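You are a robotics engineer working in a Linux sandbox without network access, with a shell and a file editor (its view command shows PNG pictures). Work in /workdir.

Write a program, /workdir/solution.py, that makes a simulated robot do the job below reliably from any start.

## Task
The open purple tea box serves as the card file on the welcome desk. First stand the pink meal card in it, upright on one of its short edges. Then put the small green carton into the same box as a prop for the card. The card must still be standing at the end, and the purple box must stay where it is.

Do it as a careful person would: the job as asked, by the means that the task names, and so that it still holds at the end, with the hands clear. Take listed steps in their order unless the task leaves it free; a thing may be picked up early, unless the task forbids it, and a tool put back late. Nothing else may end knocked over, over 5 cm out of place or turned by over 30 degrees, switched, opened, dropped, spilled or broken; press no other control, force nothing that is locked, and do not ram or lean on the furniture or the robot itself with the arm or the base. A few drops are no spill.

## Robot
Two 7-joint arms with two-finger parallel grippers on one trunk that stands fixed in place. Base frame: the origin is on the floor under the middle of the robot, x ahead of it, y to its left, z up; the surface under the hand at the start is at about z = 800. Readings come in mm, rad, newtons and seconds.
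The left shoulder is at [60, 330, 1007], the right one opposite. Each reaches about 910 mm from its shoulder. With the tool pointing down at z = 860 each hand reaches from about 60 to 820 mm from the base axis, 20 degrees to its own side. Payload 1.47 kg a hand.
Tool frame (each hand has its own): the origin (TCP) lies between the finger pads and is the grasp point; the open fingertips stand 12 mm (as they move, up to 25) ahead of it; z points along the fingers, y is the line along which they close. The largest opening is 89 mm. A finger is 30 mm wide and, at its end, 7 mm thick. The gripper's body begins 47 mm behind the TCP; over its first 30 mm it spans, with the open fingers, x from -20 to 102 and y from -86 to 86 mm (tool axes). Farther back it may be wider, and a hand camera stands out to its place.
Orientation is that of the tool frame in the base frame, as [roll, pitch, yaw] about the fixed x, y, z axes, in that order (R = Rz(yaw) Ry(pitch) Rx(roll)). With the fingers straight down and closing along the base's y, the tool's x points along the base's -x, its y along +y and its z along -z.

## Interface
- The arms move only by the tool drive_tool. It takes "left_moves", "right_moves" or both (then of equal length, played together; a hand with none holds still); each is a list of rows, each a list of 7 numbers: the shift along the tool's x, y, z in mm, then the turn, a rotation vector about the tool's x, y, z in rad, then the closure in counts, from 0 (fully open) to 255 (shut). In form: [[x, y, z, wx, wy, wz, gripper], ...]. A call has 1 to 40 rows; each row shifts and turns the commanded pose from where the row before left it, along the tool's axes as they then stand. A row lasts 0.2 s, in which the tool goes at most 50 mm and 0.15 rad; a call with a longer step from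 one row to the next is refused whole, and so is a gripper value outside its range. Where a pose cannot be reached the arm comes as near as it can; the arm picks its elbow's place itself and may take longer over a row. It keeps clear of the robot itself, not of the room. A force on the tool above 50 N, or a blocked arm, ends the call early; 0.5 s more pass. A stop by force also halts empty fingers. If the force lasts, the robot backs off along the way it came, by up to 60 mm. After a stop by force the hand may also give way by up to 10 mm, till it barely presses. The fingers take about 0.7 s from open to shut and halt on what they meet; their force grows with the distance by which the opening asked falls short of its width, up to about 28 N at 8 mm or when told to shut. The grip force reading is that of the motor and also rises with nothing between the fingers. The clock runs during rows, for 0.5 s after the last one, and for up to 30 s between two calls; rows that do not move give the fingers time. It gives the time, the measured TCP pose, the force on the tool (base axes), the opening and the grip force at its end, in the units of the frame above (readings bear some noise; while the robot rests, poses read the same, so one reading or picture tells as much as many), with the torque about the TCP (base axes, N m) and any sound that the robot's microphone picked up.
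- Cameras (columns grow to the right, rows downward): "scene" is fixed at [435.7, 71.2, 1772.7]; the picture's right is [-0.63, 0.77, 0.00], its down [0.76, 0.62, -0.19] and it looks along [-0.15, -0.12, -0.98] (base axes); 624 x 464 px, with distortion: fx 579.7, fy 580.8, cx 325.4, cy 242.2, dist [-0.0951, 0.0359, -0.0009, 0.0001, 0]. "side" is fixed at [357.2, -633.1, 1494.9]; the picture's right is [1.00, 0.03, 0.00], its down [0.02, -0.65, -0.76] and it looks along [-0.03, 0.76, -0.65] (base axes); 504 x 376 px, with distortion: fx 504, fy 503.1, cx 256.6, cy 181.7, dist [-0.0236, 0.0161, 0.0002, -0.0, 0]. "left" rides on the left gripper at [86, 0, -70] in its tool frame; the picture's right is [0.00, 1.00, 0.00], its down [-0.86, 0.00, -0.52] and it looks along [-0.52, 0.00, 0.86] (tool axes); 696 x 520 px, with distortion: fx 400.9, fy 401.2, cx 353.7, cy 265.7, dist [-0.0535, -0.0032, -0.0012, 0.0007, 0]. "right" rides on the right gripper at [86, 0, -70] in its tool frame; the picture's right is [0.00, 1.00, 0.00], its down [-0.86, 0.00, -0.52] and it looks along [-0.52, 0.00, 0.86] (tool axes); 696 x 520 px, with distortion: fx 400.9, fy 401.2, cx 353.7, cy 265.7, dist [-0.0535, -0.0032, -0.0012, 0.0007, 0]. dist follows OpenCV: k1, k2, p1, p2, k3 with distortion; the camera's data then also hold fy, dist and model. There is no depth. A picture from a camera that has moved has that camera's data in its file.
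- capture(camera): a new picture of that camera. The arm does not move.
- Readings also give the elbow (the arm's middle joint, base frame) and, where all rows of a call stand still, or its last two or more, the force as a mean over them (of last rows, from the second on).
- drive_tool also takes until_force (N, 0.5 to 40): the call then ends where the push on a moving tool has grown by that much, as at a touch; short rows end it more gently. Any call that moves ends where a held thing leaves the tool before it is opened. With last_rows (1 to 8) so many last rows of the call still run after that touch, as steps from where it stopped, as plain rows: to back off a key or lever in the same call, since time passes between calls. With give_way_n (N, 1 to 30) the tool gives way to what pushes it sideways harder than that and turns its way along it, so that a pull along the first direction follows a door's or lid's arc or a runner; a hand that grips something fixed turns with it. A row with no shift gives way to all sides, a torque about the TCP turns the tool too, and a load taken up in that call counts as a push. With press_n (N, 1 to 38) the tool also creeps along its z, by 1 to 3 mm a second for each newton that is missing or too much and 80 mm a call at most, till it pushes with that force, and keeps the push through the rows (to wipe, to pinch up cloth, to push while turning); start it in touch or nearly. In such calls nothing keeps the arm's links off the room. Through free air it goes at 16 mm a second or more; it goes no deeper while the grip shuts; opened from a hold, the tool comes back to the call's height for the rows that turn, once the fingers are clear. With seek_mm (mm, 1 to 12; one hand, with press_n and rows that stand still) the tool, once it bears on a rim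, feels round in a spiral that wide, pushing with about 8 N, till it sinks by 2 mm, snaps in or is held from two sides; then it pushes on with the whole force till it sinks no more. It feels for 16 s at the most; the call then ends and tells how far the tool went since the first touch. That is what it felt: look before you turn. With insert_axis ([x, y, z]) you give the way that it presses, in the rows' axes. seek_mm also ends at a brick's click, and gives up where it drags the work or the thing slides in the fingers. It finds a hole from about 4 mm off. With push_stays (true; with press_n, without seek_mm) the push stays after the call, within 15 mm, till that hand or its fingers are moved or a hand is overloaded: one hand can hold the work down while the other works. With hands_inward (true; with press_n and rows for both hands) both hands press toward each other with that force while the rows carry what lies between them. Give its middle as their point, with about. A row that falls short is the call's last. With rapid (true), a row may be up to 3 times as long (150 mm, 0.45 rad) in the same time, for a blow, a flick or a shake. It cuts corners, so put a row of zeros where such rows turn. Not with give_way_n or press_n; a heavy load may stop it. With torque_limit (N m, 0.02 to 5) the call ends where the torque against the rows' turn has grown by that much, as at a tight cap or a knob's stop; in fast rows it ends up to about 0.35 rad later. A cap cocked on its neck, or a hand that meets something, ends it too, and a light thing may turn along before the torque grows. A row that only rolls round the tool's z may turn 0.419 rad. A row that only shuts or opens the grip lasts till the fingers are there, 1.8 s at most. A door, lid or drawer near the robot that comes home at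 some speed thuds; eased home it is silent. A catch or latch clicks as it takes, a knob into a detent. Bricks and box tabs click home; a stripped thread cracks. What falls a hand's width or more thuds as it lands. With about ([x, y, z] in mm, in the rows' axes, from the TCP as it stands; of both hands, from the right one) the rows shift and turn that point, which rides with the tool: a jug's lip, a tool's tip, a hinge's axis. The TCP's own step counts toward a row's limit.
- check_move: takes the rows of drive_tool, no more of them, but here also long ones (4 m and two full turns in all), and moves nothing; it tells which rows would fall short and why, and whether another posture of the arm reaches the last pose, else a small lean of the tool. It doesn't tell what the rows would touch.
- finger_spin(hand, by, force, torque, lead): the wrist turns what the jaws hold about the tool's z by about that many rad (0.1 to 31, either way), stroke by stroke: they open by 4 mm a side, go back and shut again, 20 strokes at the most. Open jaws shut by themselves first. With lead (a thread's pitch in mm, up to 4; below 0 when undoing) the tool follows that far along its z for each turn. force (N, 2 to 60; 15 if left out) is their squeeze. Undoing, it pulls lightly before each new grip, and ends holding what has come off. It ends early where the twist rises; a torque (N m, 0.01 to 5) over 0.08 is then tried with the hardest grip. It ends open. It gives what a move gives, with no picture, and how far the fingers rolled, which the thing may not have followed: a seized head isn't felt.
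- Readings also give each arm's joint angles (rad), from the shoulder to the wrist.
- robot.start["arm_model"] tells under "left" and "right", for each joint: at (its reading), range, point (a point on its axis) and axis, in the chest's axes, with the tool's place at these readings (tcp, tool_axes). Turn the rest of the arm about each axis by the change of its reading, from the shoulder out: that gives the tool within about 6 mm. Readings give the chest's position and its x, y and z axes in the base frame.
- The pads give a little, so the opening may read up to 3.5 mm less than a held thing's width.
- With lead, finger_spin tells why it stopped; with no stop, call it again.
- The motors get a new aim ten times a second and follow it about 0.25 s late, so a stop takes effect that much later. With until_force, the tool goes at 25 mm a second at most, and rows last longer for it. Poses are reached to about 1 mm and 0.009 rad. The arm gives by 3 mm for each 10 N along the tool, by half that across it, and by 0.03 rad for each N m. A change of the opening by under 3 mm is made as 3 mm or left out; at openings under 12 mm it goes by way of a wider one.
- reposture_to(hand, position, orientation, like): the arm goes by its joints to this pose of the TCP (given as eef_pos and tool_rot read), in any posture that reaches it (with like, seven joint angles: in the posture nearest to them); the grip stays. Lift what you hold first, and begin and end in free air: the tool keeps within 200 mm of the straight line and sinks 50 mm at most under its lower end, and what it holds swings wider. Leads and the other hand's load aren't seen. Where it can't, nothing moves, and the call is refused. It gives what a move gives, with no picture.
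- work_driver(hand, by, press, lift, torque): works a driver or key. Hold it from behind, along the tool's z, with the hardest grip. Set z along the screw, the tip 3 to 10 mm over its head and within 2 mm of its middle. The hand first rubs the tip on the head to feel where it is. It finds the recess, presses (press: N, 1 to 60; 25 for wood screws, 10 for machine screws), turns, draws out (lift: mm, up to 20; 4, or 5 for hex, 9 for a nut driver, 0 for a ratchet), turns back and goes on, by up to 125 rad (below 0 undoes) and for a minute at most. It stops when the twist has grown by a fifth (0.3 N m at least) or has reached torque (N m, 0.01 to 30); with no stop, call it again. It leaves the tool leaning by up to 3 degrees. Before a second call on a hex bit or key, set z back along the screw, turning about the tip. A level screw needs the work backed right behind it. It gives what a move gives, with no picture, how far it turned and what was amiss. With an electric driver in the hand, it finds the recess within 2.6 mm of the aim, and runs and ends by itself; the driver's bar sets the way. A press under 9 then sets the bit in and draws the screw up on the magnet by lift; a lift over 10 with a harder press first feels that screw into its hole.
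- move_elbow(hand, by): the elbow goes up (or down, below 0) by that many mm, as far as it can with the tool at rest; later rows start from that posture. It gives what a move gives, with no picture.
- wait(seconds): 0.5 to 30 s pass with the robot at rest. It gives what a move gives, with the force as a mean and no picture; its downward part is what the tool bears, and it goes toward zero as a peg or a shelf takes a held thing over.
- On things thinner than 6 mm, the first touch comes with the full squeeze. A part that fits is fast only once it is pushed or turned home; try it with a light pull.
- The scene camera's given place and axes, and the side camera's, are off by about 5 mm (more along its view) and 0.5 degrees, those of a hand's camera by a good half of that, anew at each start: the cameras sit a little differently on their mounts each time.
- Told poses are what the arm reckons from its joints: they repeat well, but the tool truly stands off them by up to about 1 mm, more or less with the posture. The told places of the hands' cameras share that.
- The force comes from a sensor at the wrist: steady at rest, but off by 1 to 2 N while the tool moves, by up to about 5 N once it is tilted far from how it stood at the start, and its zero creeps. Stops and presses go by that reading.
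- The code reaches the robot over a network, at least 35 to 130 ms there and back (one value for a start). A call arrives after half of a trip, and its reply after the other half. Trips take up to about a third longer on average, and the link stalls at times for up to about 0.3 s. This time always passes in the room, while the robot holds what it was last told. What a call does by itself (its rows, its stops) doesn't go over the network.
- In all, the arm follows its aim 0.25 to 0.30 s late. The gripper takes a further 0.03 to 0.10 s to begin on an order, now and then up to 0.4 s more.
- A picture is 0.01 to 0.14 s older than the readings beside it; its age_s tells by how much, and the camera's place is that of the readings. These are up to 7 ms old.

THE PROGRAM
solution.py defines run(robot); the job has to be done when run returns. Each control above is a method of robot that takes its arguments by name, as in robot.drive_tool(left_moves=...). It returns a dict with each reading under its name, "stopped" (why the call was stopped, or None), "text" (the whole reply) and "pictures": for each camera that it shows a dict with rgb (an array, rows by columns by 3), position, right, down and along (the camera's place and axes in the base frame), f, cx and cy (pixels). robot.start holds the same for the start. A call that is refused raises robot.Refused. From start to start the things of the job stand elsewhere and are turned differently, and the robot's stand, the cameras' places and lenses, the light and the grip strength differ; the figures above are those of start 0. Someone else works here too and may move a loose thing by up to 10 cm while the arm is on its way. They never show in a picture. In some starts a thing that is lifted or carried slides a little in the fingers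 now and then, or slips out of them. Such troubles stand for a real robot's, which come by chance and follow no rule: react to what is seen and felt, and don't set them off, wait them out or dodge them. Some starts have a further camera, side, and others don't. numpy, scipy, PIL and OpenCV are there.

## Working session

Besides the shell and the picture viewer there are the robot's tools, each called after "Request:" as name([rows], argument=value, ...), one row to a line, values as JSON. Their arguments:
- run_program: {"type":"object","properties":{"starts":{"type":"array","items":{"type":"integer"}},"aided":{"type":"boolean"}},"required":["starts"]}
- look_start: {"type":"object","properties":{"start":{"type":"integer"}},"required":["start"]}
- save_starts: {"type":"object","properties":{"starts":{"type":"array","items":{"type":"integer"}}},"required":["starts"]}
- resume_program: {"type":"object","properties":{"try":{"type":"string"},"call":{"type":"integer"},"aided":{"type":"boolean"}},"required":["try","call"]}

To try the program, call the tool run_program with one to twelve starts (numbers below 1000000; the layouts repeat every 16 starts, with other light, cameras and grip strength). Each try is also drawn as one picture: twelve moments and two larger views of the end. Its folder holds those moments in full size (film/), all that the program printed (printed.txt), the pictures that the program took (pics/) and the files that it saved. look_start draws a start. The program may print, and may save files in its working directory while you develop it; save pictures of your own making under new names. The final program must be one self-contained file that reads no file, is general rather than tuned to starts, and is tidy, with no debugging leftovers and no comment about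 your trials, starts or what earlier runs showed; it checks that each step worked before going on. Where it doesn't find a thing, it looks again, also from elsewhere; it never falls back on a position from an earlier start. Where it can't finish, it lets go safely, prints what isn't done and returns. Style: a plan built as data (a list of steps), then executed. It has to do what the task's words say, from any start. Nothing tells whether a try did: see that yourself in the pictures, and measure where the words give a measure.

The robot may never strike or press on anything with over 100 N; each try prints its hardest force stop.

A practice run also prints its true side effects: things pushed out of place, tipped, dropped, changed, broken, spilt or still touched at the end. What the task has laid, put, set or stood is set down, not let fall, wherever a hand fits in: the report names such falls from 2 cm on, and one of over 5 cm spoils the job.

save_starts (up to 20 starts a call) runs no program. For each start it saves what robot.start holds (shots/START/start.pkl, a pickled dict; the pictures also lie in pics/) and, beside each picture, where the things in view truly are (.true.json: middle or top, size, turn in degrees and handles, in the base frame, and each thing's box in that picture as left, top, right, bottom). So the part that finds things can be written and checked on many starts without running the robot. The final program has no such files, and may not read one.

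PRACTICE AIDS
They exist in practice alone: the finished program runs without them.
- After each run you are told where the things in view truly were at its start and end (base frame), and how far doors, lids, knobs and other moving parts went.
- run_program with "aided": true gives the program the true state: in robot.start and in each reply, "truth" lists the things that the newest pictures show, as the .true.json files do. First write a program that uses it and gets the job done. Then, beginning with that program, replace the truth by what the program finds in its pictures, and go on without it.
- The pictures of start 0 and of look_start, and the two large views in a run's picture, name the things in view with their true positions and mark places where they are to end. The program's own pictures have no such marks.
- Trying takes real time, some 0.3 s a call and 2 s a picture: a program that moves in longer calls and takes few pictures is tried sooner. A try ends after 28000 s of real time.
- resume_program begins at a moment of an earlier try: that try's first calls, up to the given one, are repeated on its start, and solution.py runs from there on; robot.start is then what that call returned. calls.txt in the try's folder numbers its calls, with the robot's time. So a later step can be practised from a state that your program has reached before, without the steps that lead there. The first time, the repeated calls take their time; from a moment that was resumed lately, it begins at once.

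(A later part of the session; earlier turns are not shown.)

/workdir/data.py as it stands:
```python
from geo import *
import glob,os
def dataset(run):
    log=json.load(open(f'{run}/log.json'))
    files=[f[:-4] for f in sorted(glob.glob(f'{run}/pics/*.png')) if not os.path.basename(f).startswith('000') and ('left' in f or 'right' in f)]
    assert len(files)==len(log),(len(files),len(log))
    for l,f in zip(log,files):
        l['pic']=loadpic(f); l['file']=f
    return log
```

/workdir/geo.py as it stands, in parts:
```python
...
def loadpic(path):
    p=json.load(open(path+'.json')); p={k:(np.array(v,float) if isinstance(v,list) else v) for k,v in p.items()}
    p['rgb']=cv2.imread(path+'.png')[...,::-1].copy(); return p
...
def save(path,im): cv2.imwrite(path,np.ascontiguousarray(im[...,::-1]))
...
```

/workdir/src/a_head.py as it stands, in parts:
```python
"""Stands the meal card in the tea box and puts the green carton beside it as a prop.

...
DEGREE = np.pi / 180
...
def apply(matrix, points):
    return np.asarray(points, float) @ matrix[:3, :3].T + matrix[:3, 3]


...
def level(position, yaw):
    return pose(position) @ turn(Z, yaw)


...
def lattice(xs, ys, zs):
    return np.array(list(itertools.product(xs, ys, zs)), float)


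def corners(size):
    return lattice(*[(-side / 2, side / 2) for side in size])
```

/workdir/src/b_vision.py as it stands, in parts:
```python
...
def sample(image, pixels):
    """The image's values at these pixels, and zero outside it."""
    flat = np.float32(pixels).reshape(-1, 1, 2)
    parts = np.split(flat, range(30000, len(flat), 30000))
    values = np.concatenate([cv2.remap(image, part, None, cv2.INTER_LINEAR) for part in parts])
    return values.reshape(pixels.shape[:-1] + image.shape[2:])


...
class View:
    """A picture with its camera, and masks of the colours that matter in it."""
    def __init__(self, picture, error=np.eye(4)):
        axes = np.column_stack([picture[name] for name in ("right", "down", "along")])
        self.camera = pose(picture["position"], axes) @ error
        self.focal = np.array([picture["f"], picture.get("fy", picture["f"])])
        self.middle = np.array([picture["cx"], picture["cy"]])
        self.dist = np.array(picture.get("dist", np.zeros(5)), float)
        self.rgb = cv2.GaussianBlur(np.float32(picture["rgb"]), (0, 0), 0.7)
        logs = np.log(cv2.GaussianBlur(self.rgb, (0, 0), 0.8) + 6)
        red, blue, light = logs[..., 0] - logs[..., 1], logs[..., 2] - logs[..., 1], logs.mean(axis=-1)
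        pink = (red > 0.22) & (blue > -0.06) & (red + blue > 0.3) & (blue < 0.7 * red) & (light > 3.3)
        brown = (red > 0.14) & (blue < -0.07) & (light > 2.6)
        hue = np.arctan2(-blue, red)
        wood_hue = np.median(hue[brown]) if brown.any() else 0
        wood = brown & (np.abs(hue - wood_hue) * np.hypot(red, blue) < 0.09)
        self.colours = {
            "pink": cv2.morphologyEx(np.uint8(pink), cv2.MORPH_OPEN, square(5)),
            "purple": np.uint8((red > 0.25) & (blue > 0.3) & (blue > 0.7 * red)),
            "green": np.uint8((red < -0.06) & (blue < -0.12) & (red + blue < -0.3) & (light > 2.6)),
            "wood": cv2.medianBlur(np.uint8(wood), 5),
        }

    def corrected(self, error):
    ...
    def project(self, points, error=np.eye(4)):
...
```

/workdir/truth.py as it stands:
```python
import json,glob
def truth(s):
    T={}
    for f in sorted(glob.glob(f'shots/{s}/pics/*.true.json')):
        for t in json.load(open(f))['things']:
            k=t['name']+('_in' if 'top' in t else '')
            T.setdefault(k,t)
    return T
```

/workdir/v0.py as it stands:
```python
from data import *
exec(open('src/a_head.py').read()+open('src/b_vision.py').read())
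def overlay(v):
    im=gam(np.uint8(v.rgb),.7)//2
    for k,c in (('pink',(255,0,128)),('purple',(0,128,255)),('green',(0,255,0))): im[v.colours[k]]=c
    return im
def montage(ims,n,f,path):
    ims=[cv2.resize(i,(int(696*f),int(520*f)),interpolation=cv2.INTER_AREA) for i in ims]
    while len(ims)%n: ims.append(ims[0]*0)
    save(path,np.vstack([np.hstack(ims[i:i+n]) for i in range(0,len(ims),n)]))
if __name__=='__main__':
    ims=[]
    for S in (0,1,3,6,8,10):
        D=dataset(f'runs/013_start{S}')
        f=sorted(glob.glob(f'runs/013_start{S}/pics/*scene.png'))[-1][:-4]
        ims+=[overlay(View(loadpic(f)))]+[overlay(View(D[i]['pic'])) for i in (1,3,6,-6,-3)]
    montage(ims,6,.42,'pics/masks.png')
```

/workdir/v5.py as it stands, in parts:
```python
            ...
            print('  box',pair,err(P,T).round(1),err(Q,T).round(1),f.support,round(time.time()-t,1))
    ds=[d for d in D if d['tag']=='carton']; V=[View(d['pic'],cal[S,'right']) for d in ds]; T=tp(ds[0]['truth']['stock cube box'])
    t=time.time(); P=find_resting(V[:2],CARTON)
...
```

```bash
cd /workdir && cat > v6.py <<'EOF'
from v0 import *
def ov(v):
    im=gam(np.uint8(v.rgb),.7); m=v.colours['wood']>0; im[m]=im[m]//3+np.uint8([0,110,110]); return im
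ims=[]
for S in (0,1,3,6,8,10):
    D=dataset(f'runs/013_start{S}')
    f=sorted(glob.glob(f'runs/013_start{S}/pics/*scene.png'))[-1][:-4]
    ims+=[ov(View(loadpic(f)))]+[ov(View(D[i]['pic'])) for i in (0,1,4,7,-4)]
montage(ims,6,.42,'pics/masks.png')
EOF
python v6.py
```

```text
(no output)
```

View /workdir/pics/masks.png

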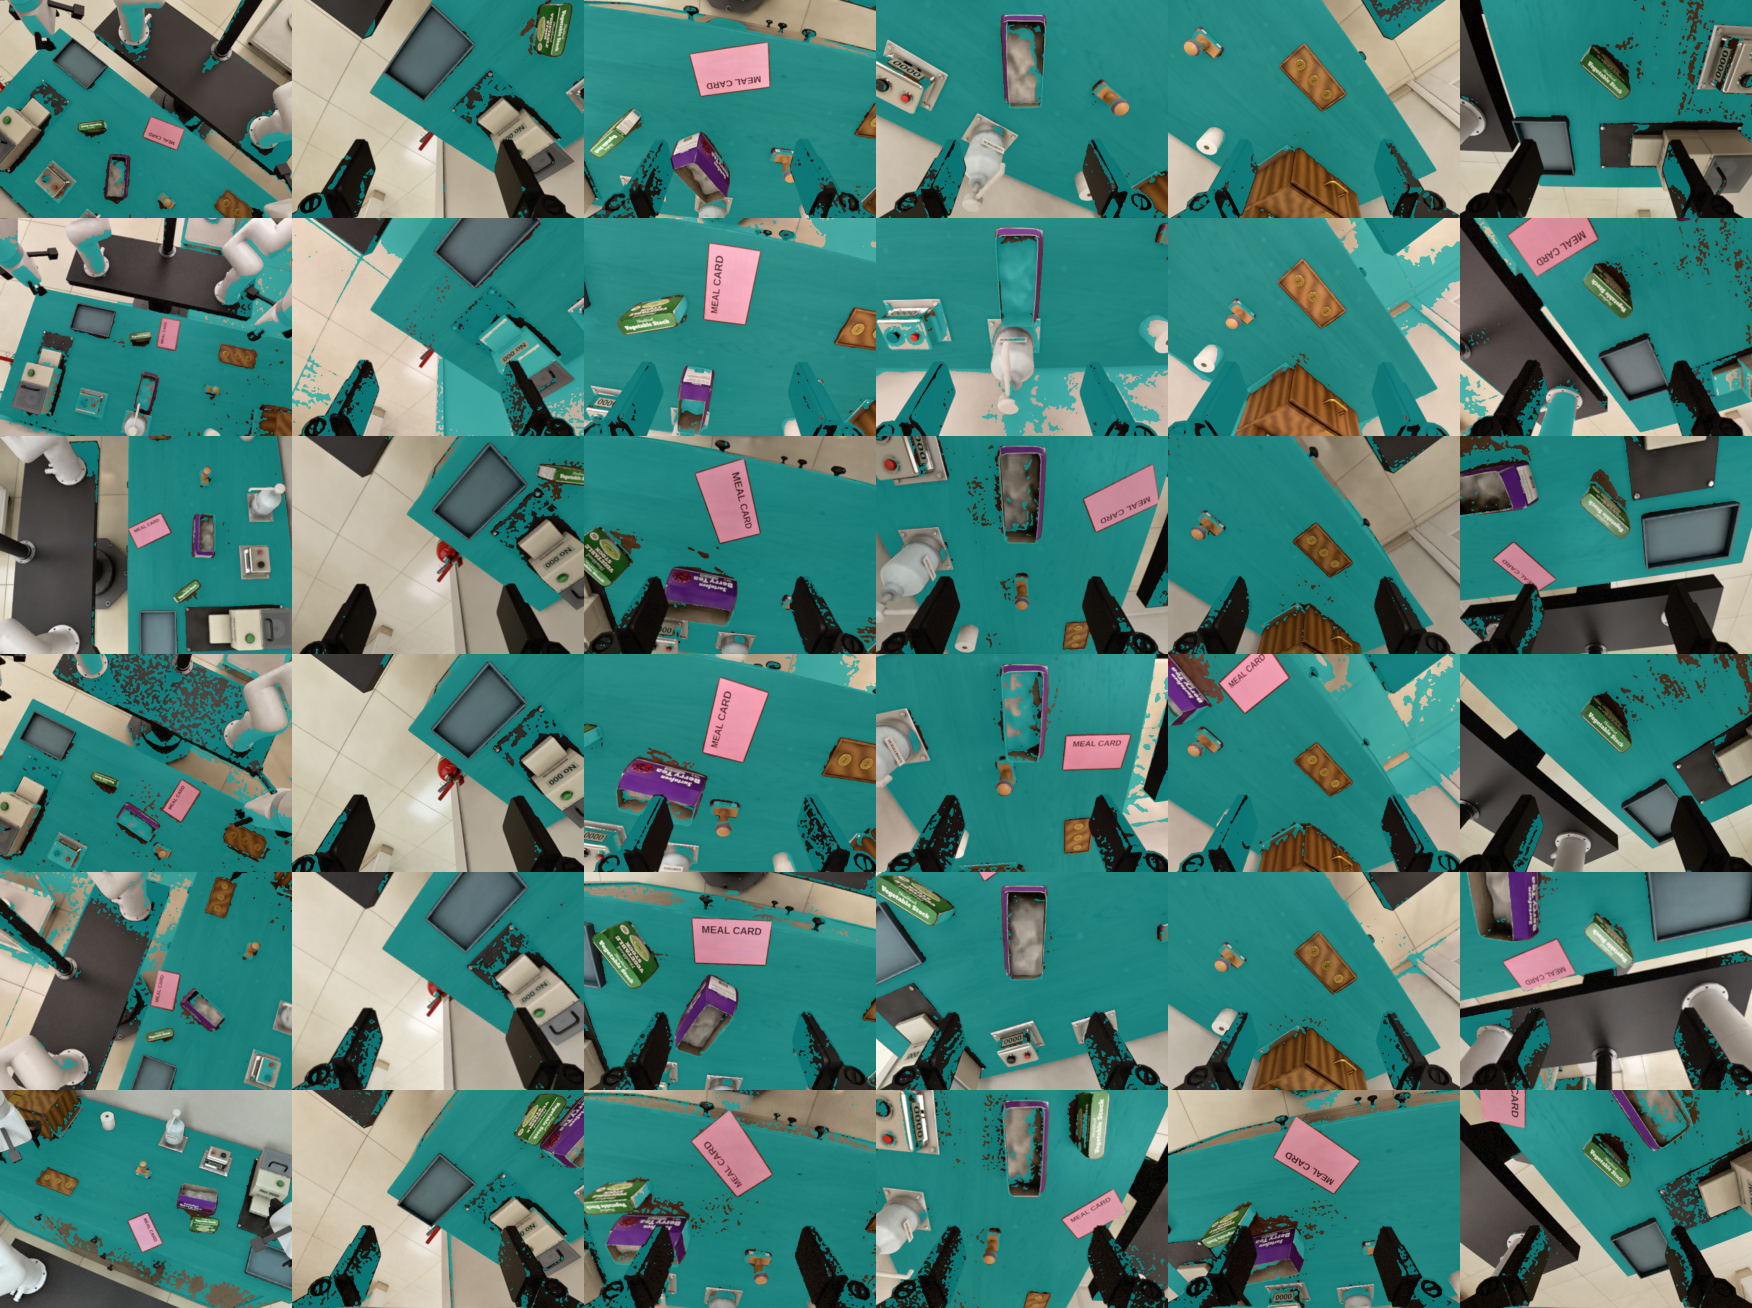

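```bash
cd /workdir && python - <<'EOF'
s=open('src/b_vision.py').read()
i=s.index('        brown = '); j=s.index('        self.colours')
s=s[:i]+s[j:]
s=s.replace('''            "wood": cv2.medianBlur(np.uint8(wood), 5),
        }
''','''            "wood": self.desk_colour(red + 1j * blue, light),
        }

    def desk_colour(self, tint, light):
        """A mask of what has the tint and lightness that prevail on the desk."""
        spots = self.project(lattice(np.arange(300, 700, 10), np.arange(-400, 400, 10), [DESK]))
        usual = sample(np.dstack([tint.real, tint.imag, light]), spots)
        usual = usual[(usual[:, 0] > 0.15) & (usual[:, 1] < -0.1)]
        if len(usual) < 30:
            return np.zeros(light.shape, np.uint8)
        red, blue, usual_light = np.median(usual, axis=0)
        ratio = tint / (red + 1j * blue)
        like = (ratio.real > 0.62) & (ratio.real < 1.45) & (np.abs(ratio.imag) < 0.18)
        return cv2.medianBlur(np.uint8(like & (np.abs(light - usual_light) < 0.65)), 5)
''')
open('src/b_vision.py','w').write(s)
EOF
python v6.py
```

```text
(no output)
```

View /workdir/pics/masks.png

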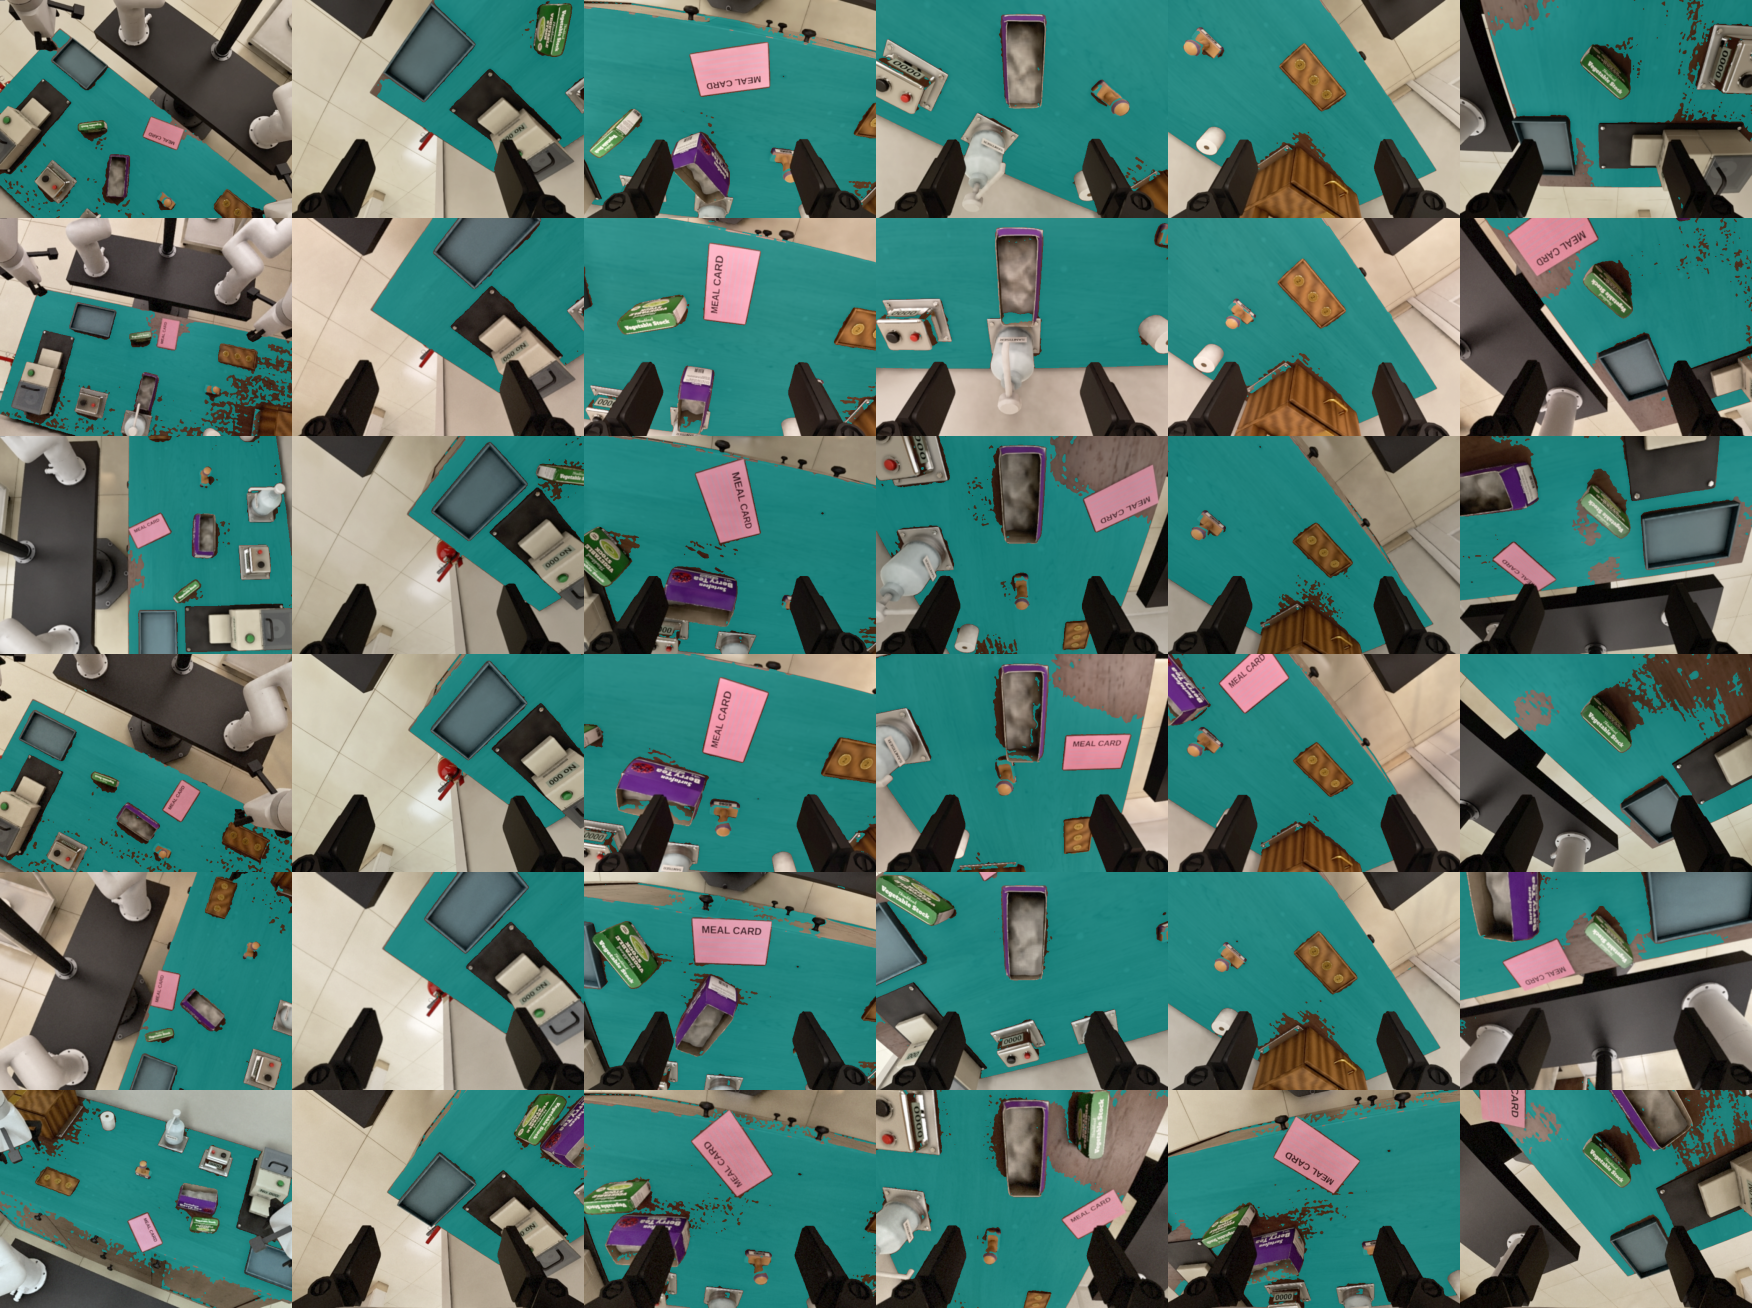

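```bash
cd /workdir && sed -i 's/(ratio.real < 1.45)/(ratio.real < 1.6)/; s/(np.abs(light - usual_light) < 0.65)/(np.abs(light - usual_light + 0.1) < 0.7)/' src/b_vision.py && cat > v7.py <<'EOF'
from v0 import *
from truth import truth
ims=[]
for s in range(16):
    T=truth(s); im=np.full((300,440,3),255,np.uint8)
    def px(p): return np.int32(np.c_[220-p[:,1]/2,(820-p[:,0])/2])
    for n,t in T.items():
        if 'centre' in t and 'size' in t:
            c={'meal card':(255,0,128),'tea box':(100,0,200),'stock cube box':(0,160,0)}.get(n,(120,120,120))
            P=apply(level(t['centre'],t.get('yaw',0)*DEGREE),corners(t['size']))
            cv2.polylines(im,[cv2.convexHull(px(P))],True,c,2 if c[0]!=120 else 1)
    b=T['tea box']; k=T['stock cube box']; c=T['meal card']
    d=lambda t,sd:int(np.hypot(t['centre'][0]-60,t['centre'][1]-330*sd))
    print(s,'card',c['centre'][:2],c['yaw'],'box',b['centre'][:2],b['yaw'],'L',d(b,1),'R',d(b,-1),'carton',k['centre'][:2],k['yaw'],'L',d(k,1),'R',d(k,-1))
    cv2.putText(im,str(s),(5,20),0,.7,(0,0,0)); im[:,-1]=0; im[-1]=0
    for x in (250,300): im[(820-x)//2,::6]=0
    im[::6,220]=0
    ims.append(im)
save('pics/lay.png',np.vstack([np.hstack(ims[i:i+4]) for i in range(0,16,4)]))
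EOF
python v7.py
```

```text
0 card [316.0, 28.0] -72.0 box [531.0, 0.0] 35.0 L 575 R 575 carton [459.0, -173.0] -44.0 L 642 R 428
1 card [336.0, 91.0] -178.0 box [595.0, 54.0] 179.0 L 601 R 658 carton [385.0, -20.0] 110.0 L 477 R 449
2 card [404.0, 126.0] -83.0 box [527.0, 102.0] -72.0 L 519 R 636 carton [458.0, -122.0] 18.0 L 602 R 449
3 card [376.0, 58.0] 26.0 box [562.0, 28.0] -94.0 L 585 R 616 carton [494.0, -159.0] 36.0 L 653 R 466
4 card [392.0, 149.0] 118.0 box [540.0, 130.0] 112.0 L 520 R 664 carton [521.0, -123.0] -23.0 L 646 R 505
5 card [380.0, 171.0] 7.0 box [574.0, 107.0] 70.0 L 560 R 674 carton [439.0, -19.0] -80.0 L 515 R 490
6 card [392.0, 227.0] 174.0 box [526.0, 120.0] -98.0 L 511 R 647 carton [446.0, -45.0] -83.0 L 538 R 479
7 card [293.0, 99.0] -86.0 box [525.0, 68.0] 127.0 L 533 R 612 carton [437.0, -53.0] -21.0 L 537 R 467
8 card [287.0, 40.0] 98.0 box [429.0, 12.0] -22.0 L 487 R 503 carton [319.0, -116.0] 33.0 L 515 R 335
9 card [294.0, 116.0] 101.0 box [576.0, -28.0] 112.0 L 628 R 597 carton [387.0, -142.0] -173.0 L 574 R 377
10 card [353.0, -3.0] -134.0 box [533.0, -140.0] -82.0 L 666 R 509 carton [441.0, -191.0] -75.0 L 645 R 405
11 card [370.0, 223.0] -152.0 box [606.0, 31.0] -104.0 L 622 R 654 carton [493.0, -21.0] 71.0 L 557 R 531
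12 card [455.0, 135.0] -64.0 box [567.0, -85.0] -104.0 L 655 R 563 carton [519.0, -241.0] 141.0 L 732 R 467
13 card [374.0, 254.0] 85.0 box [569.0, 114.0] -178.0 L 552 R 675 carton [487.0, -5.0] -123.0 L 542 R 536
14 card [402.0, 138.0] -51.0 box [556.0, -48.0] 63.0 L 623 R 570 carton [417.0, -201.0] -66.0 L 639 R 379
15 card [330.0, -22.0] 40.0 box [578.0, -70.0] -75.0 L 654 R 579 carton [366.0, -145.0] 107.0 L 565 R 357
```

View /workdir/pics/lay.png

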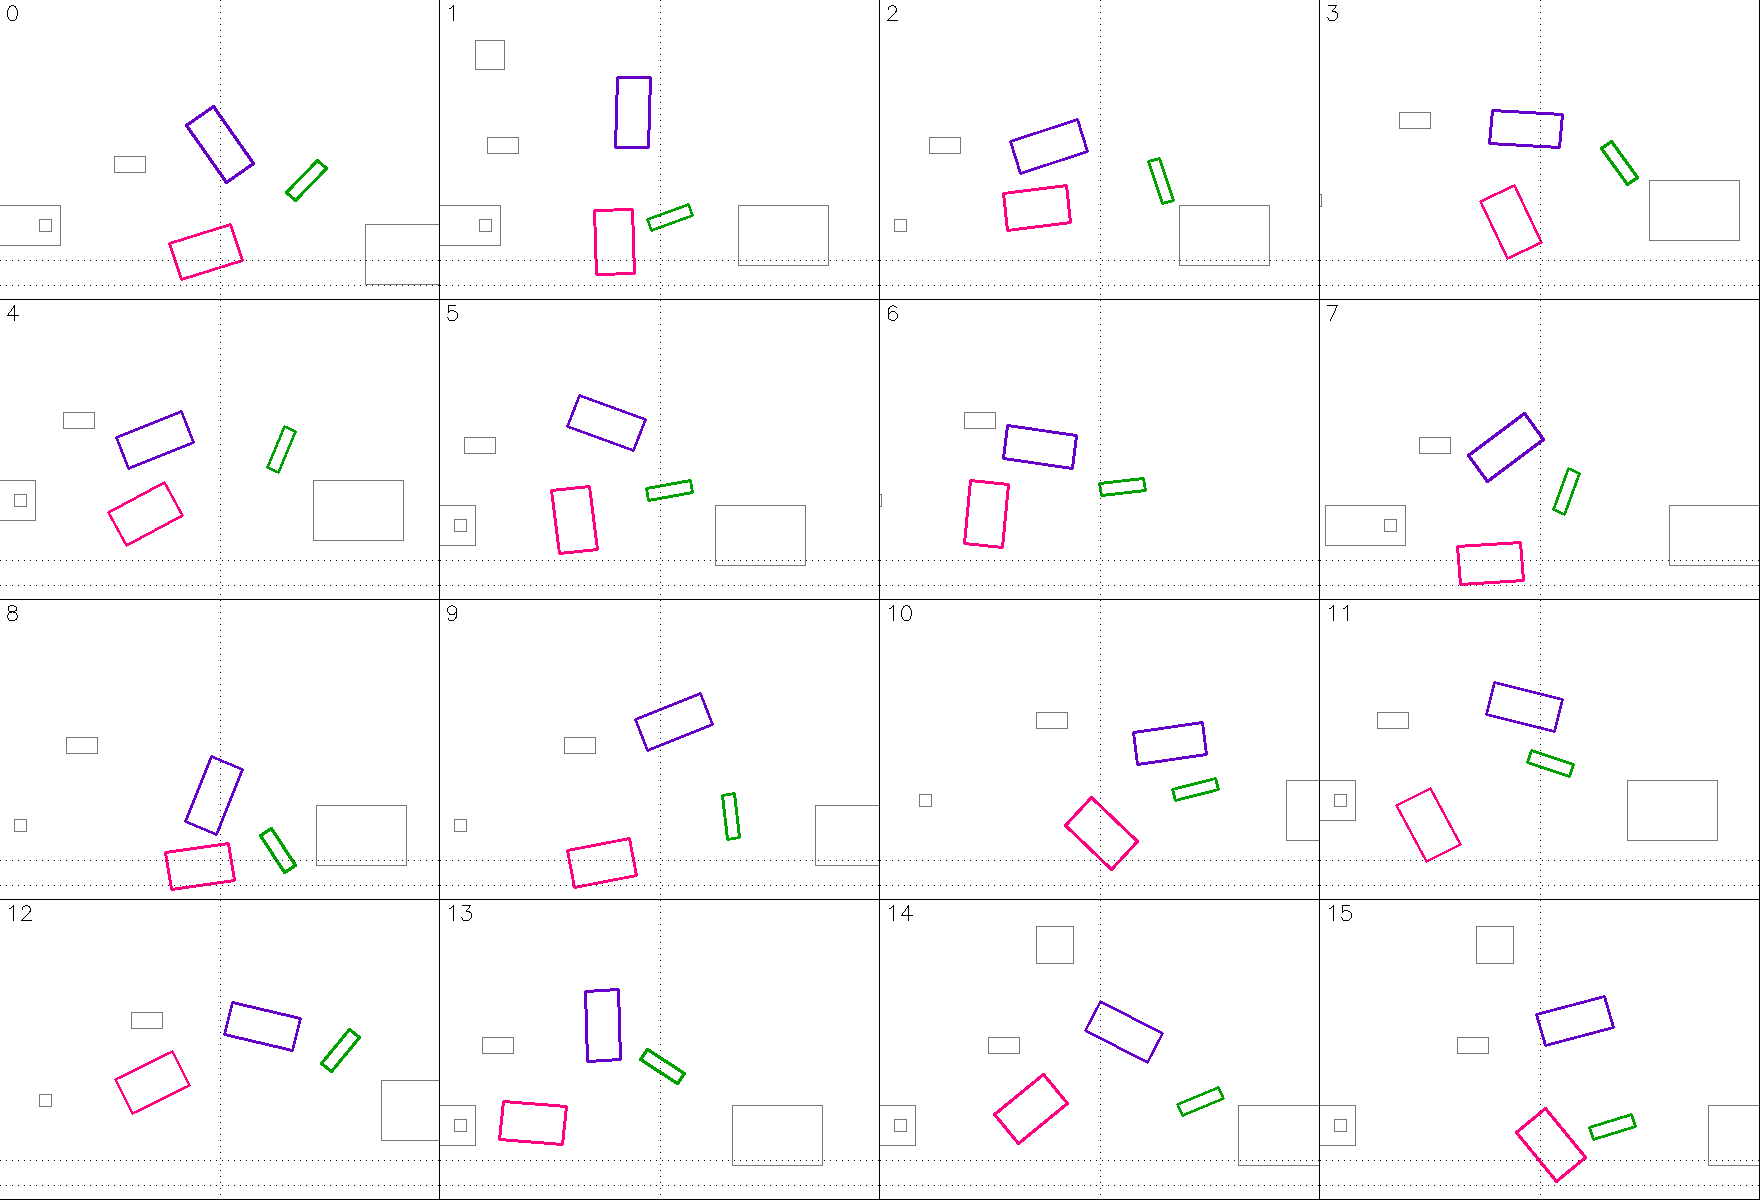

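```bash
cd /workdir && wc -l src/*.py && sed -n 1,45p src/a_head.py && cat runs/009_start0/printed.txt | cut -c1-220 | head -50
```

```text
  114 src/a_head.py
  265 src/b_vision.py
  139 src/c_hand.py
   30 src/d1.py
  548 total
"""Stands the meal card in the tea box and puts the green carton beside it as a prop.

Lengths are in mm, angles in rad, forces in N. Poses are 4 x 4 matrices in the base frame.
"""
import copy
import itertools
from typing import NamedTuple

import cv2
import numpy as np
from scipy.optimize import least_squares, minimize
from scipy.spatial.transform import Rotation

X, Y, Z = np.eye(3)
DEGREE = np.pi / 180

DESK = 800.0
TRAVEL = DESK + 240  # a height at which the TCP passes over everything on the desk
MAX_OPENING = 88.8


class Thing(NamedTuple):
    name: str
    colour: str
    size: tuple
    outline: tuple  # the size by which it shows, less its rounded edges


CARD = Thing("card", "pink", (127.0, 76.0, 2.0), (127.0, 76.0, 2.0))
BOX = Thing("box", "purple", (140.0, 66.0, 78.0), (132.0, 58.0, 75.0))
CARTON = Thing("carton", "green", (88.0, 24.0, 72.0), (85.0, 21.0, 70.0))

# The box's bright rim, from the box's middle. It lies off centre, since one long wall leans in.
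RIM_X, RIM_Y, RIM_Z = (-63.3, 62.0), (-23.5, 27.6), 37.0
EDGE_STEP = 3  # between the points at which edges are looked for


class Trouble(Exception):
    """A step did not work out; it may be tried again."""


# ---------------------------------------------------------------- geometry

def pose(position=(0, 0, 0), axes=np.eye(3)):
    matrix = np.eye(4)
watch right t 2.4 pos [379.8, -259.9, 959.1] err [-0.2  0.1 -0.9] F [-0.1, -0.4, 0.0] w 88.8 gf 0.0 
   truth meal card [[316.0, 28.0, 801.0], -72.0, 0, [800.0, 802.0]]
above left t 5.0 pos [315.5, 27.7, 849.5] err [-0.5 -0.3 -0.5] F [-0.2, 0.1, 0.1] w 88.8 gf 0.0 
touch left t 7.9 pos [314.7, 28.7, 815.5] err [-1.3  0.7 15.5] F [0.1, -0.3, 0.7] w 88.8 gf 0.1 STOP stopped in row 11 (left hand): the force on the tool changed by as muc
turn left t 17.6 pos [330.7, 119.5, 814.2] err [ 0.7 -0.5 -0.3] F [-0.6, -1.2, 5.9] w 89.2 gf 0.9 
 left t 18.7 pos [329.4, 121.7, 871.3] err [-1.3  2.2 -2.9] F [-0.2, -0.3, 0.2] w 88.8 gf 0.0 
   truth meal card [[336.0, 113.0, 801.0], 26.0, 0, [800.0, 802.0]]
above left t 22.6 pos [349.8, 118.9, 850.0] err [ 0.32 -0.68  0.  ] F [-0.5, -0.2, 0.2] w 24.8 gf 0.0 
touch left t 24.9 pos [349.2, 119.7, 827.4] err [-0.28  0.12 17.4 ] F [-0.2, 0.3, 0.8] w 24.8 gf 0.0 STOP stopped in row 8 (left hand): the force on the tool changed by as much
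slide left t 29.9 pos [278.9, 102.8, 827.1] err [ 1.74 -1.75 -0.2 ] F [2.8, 0.5, 6.2] w 25.2 gf 0.2 
 left t 31.1 pos [276.8, 104.7, 882.8] err [-2.1  1.9 -4.3] F [-0.2, 0.0, 0.0] w 24.8 gf 0.0 
   truth meal card [[266.0, 97.0, 801.0], 26.0, 0, [800.0, 802.0]]
pre left t 36.2 pos [178.3, 53.0, 880.2] err [ 0.19 -1.13  0.42] F [0.0, 0.2, -0.2] w 35.9 gf 0.0 
pre2 left t 37.3 pos [177.3, 54.8, 809.4] err [-0.81  0.67 -0.38] F [-0.6, -0.2, 0.3] w 35.9 gf 0.2 
in left t 39.9 pos [214.3, 71.4, 810.0] err [ 0.24 -0.27  0.22] F [-0.4, 0.5, 0.3] w 35.9 gf 0.0 
   truth meal card [[266.0, 97.0, 801.0], 26.0, 0, [800.0, 802.0]]
raise left t 41.8 pos [214.1, 71.1, 824.9] err [ 0.04 -0.57  0.12] F [0.2, 0.4, 0.1] w 15.9 gf 0.1 
   truth meal card [[267.0, 97.0, 809.0], 26.0, 8, [798.0, 819.0]]
grip left t 43.3 pos [214.1, 71.1, 824.9]  F [0.3, 0.4, 0.2] w 2.2 gf 24.2 
   truth meal card [[268.0, 98.0, 813.0], 26.0, 12, [798.0, 827.0]]
lift left t 45.5 pos [214.0, 72.1, 926.7] err [-0.06  0.43 -0.08] F [0.0, 0.2, -0.2] w 2.2 gf 24.3 
   truth meal card [[267.0, 99.0, 914.0], 26.0, 12, [900.0, 928.0]]
down left t 49.4 pos [331.0, 99.4, 1059.6] err [ 1.  -0.6 -0.4] F [-0.5, 0.2, 0.1] w 2.2 gf 24.1 
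   truth meal card [[330.0, 100.0, 999.0], 162.0, 90, [935.0, 1062.0]]
over left t 51.7 pos [531.4, 1.0, 1039.6] err [ 0.4  1.  -0.4] F [-0.1, 0.0, -0.7] w 2.2 gf 24.5 
   truth meal card [[531.0, 1.0, 978.0], -139.0, 90, [915.0, 1042.0]]
floor left t 58.9 pos [530.8, -0.1, 927.7] err [-0.2 -0.1 12.7] F [0.0, -0.1, 0.6] w 2.2 gf 24.8 STOP stopped in row 31 (left hand): the force on the tool changed by as muc
   truth meal card [[530.0, 0.0, 867.0], 168.0, 90, [803.0, 930.0]]
   truth tea box [[531.0, 0.0, 839.0], 35.0, 0, [800.0, 878.0]]
```

```bash
cd /workdir && ls runs/009_start0/pics/*.png | tr '\n' ' ' | sed 's#runs/009_start0/pics/##g'; echo; ls runs/012_start0/pics/*.png | tr '\n' ' ' | sed 's#runs/012_start0/pics/##g'; python - <<'EOF'
from v0 import *
import glob
R=sorted(glob.glob('runs/009_start0/pics/*_right.png')); Q=sorted(glob.glob('runs/012_start0/pics/*_right.png'))
fs=[R[1],R[3],R[-3],R[-1],Q[-8],Q[-6],Q[-5],Q[-4],Q[-2]]
print(fs)
montage([gam(cv2.imread(f)[...,::-1],.7) for f in fs],3,.8,'pics/m.png')
EOF
```

```text
000_left.png 000_right.png 000_scene.png 000_side.png 002_scene.png 010_right.png 011_scene.png 019_right.png 020_scene.png 024_right.png 025_left.png 027_right.png 028_left.png 029_scene.png 031_right.png 032_scene.png 034_right.png 035_scene.png 037_scene.png 039_right.png 040_scene.png 042_right.png 043_left.png 044_scene.png 047_right.png 048_left.png 049_scene.png 
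051_left.png 058_left.png 063_right.png 065_right.png 068_right.png 072_right.png 075_right.png 079_right.png 082_right.png 084_right.png 086_right.png 090_right.png ['runs/009_start0/pics/010_right.png', 'runs/009_start0/pics/024_right.png', 'runs/009_start0/pics/039_right.png', 'runs/009_start0/pics/047_right.png', 'runs/012_start0/pics/068_right.png', 'runs/012_start0/pics/075_right.png', 'runs/012_start0/pics/079_right.png', 'runs/012_start0/pics/082_right.png', 'runs/012_start0/pics/086_right.png']
```

View /workdir/pics/m.png

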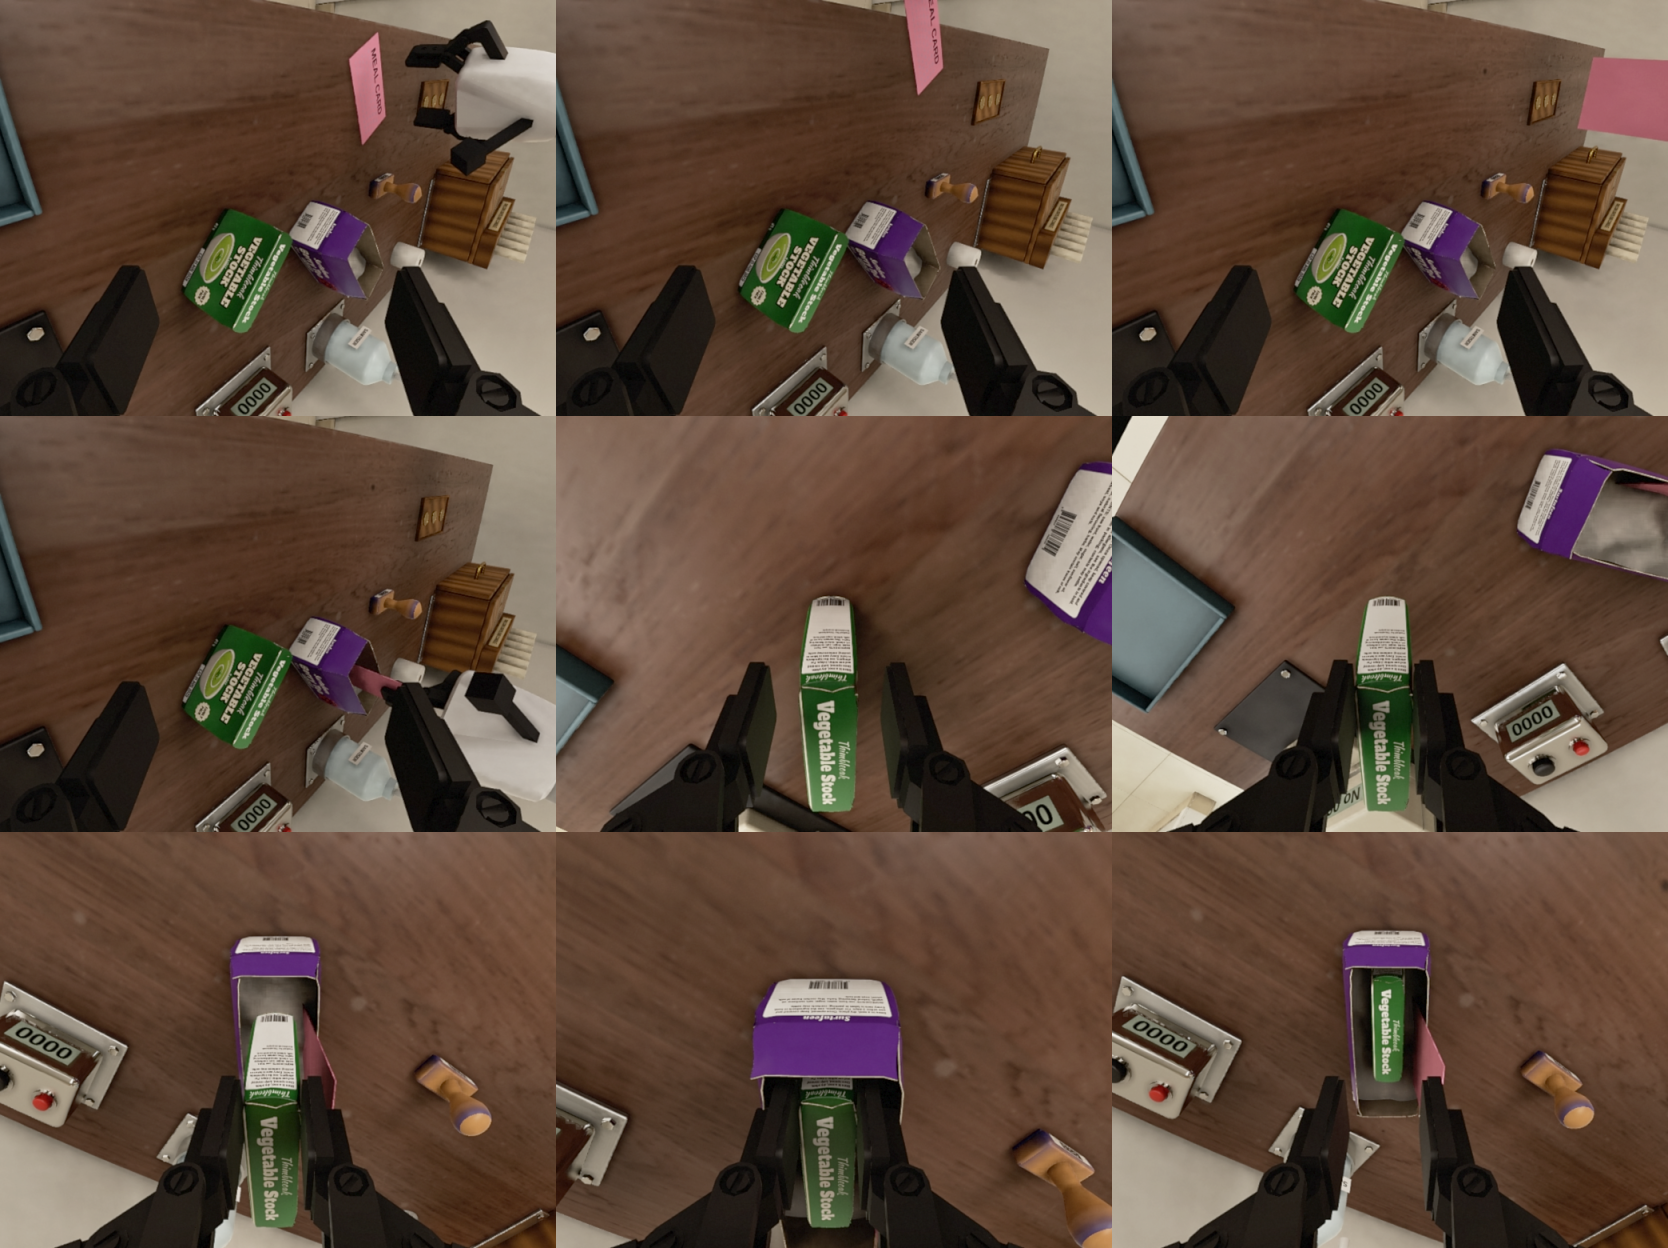

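```bash
cd /workdir && python - <<'EOF'
from v0 import *
fs=['runs/009_start0/pics/025_left.png','runs/009_start0/pics/028_left.png','runs/009_start0/pics/043_left.png','runs/009_start0/pics/048_left.png','runs/012_start0/pics/051_left.png','runs/012_start0/pics/058_left.png']
ims=[gam(cv2.imread(f)[...,::-1],.7) for f in fs]
ims[4]=cv2.resize(ims[2][110:240,267:441],None,fx=4,fy=4,interpolation=cv2.INTER_NEAREST)
montage(ims,3,.85,'pics/m.png')
EOF
```

```text
(no output)
```

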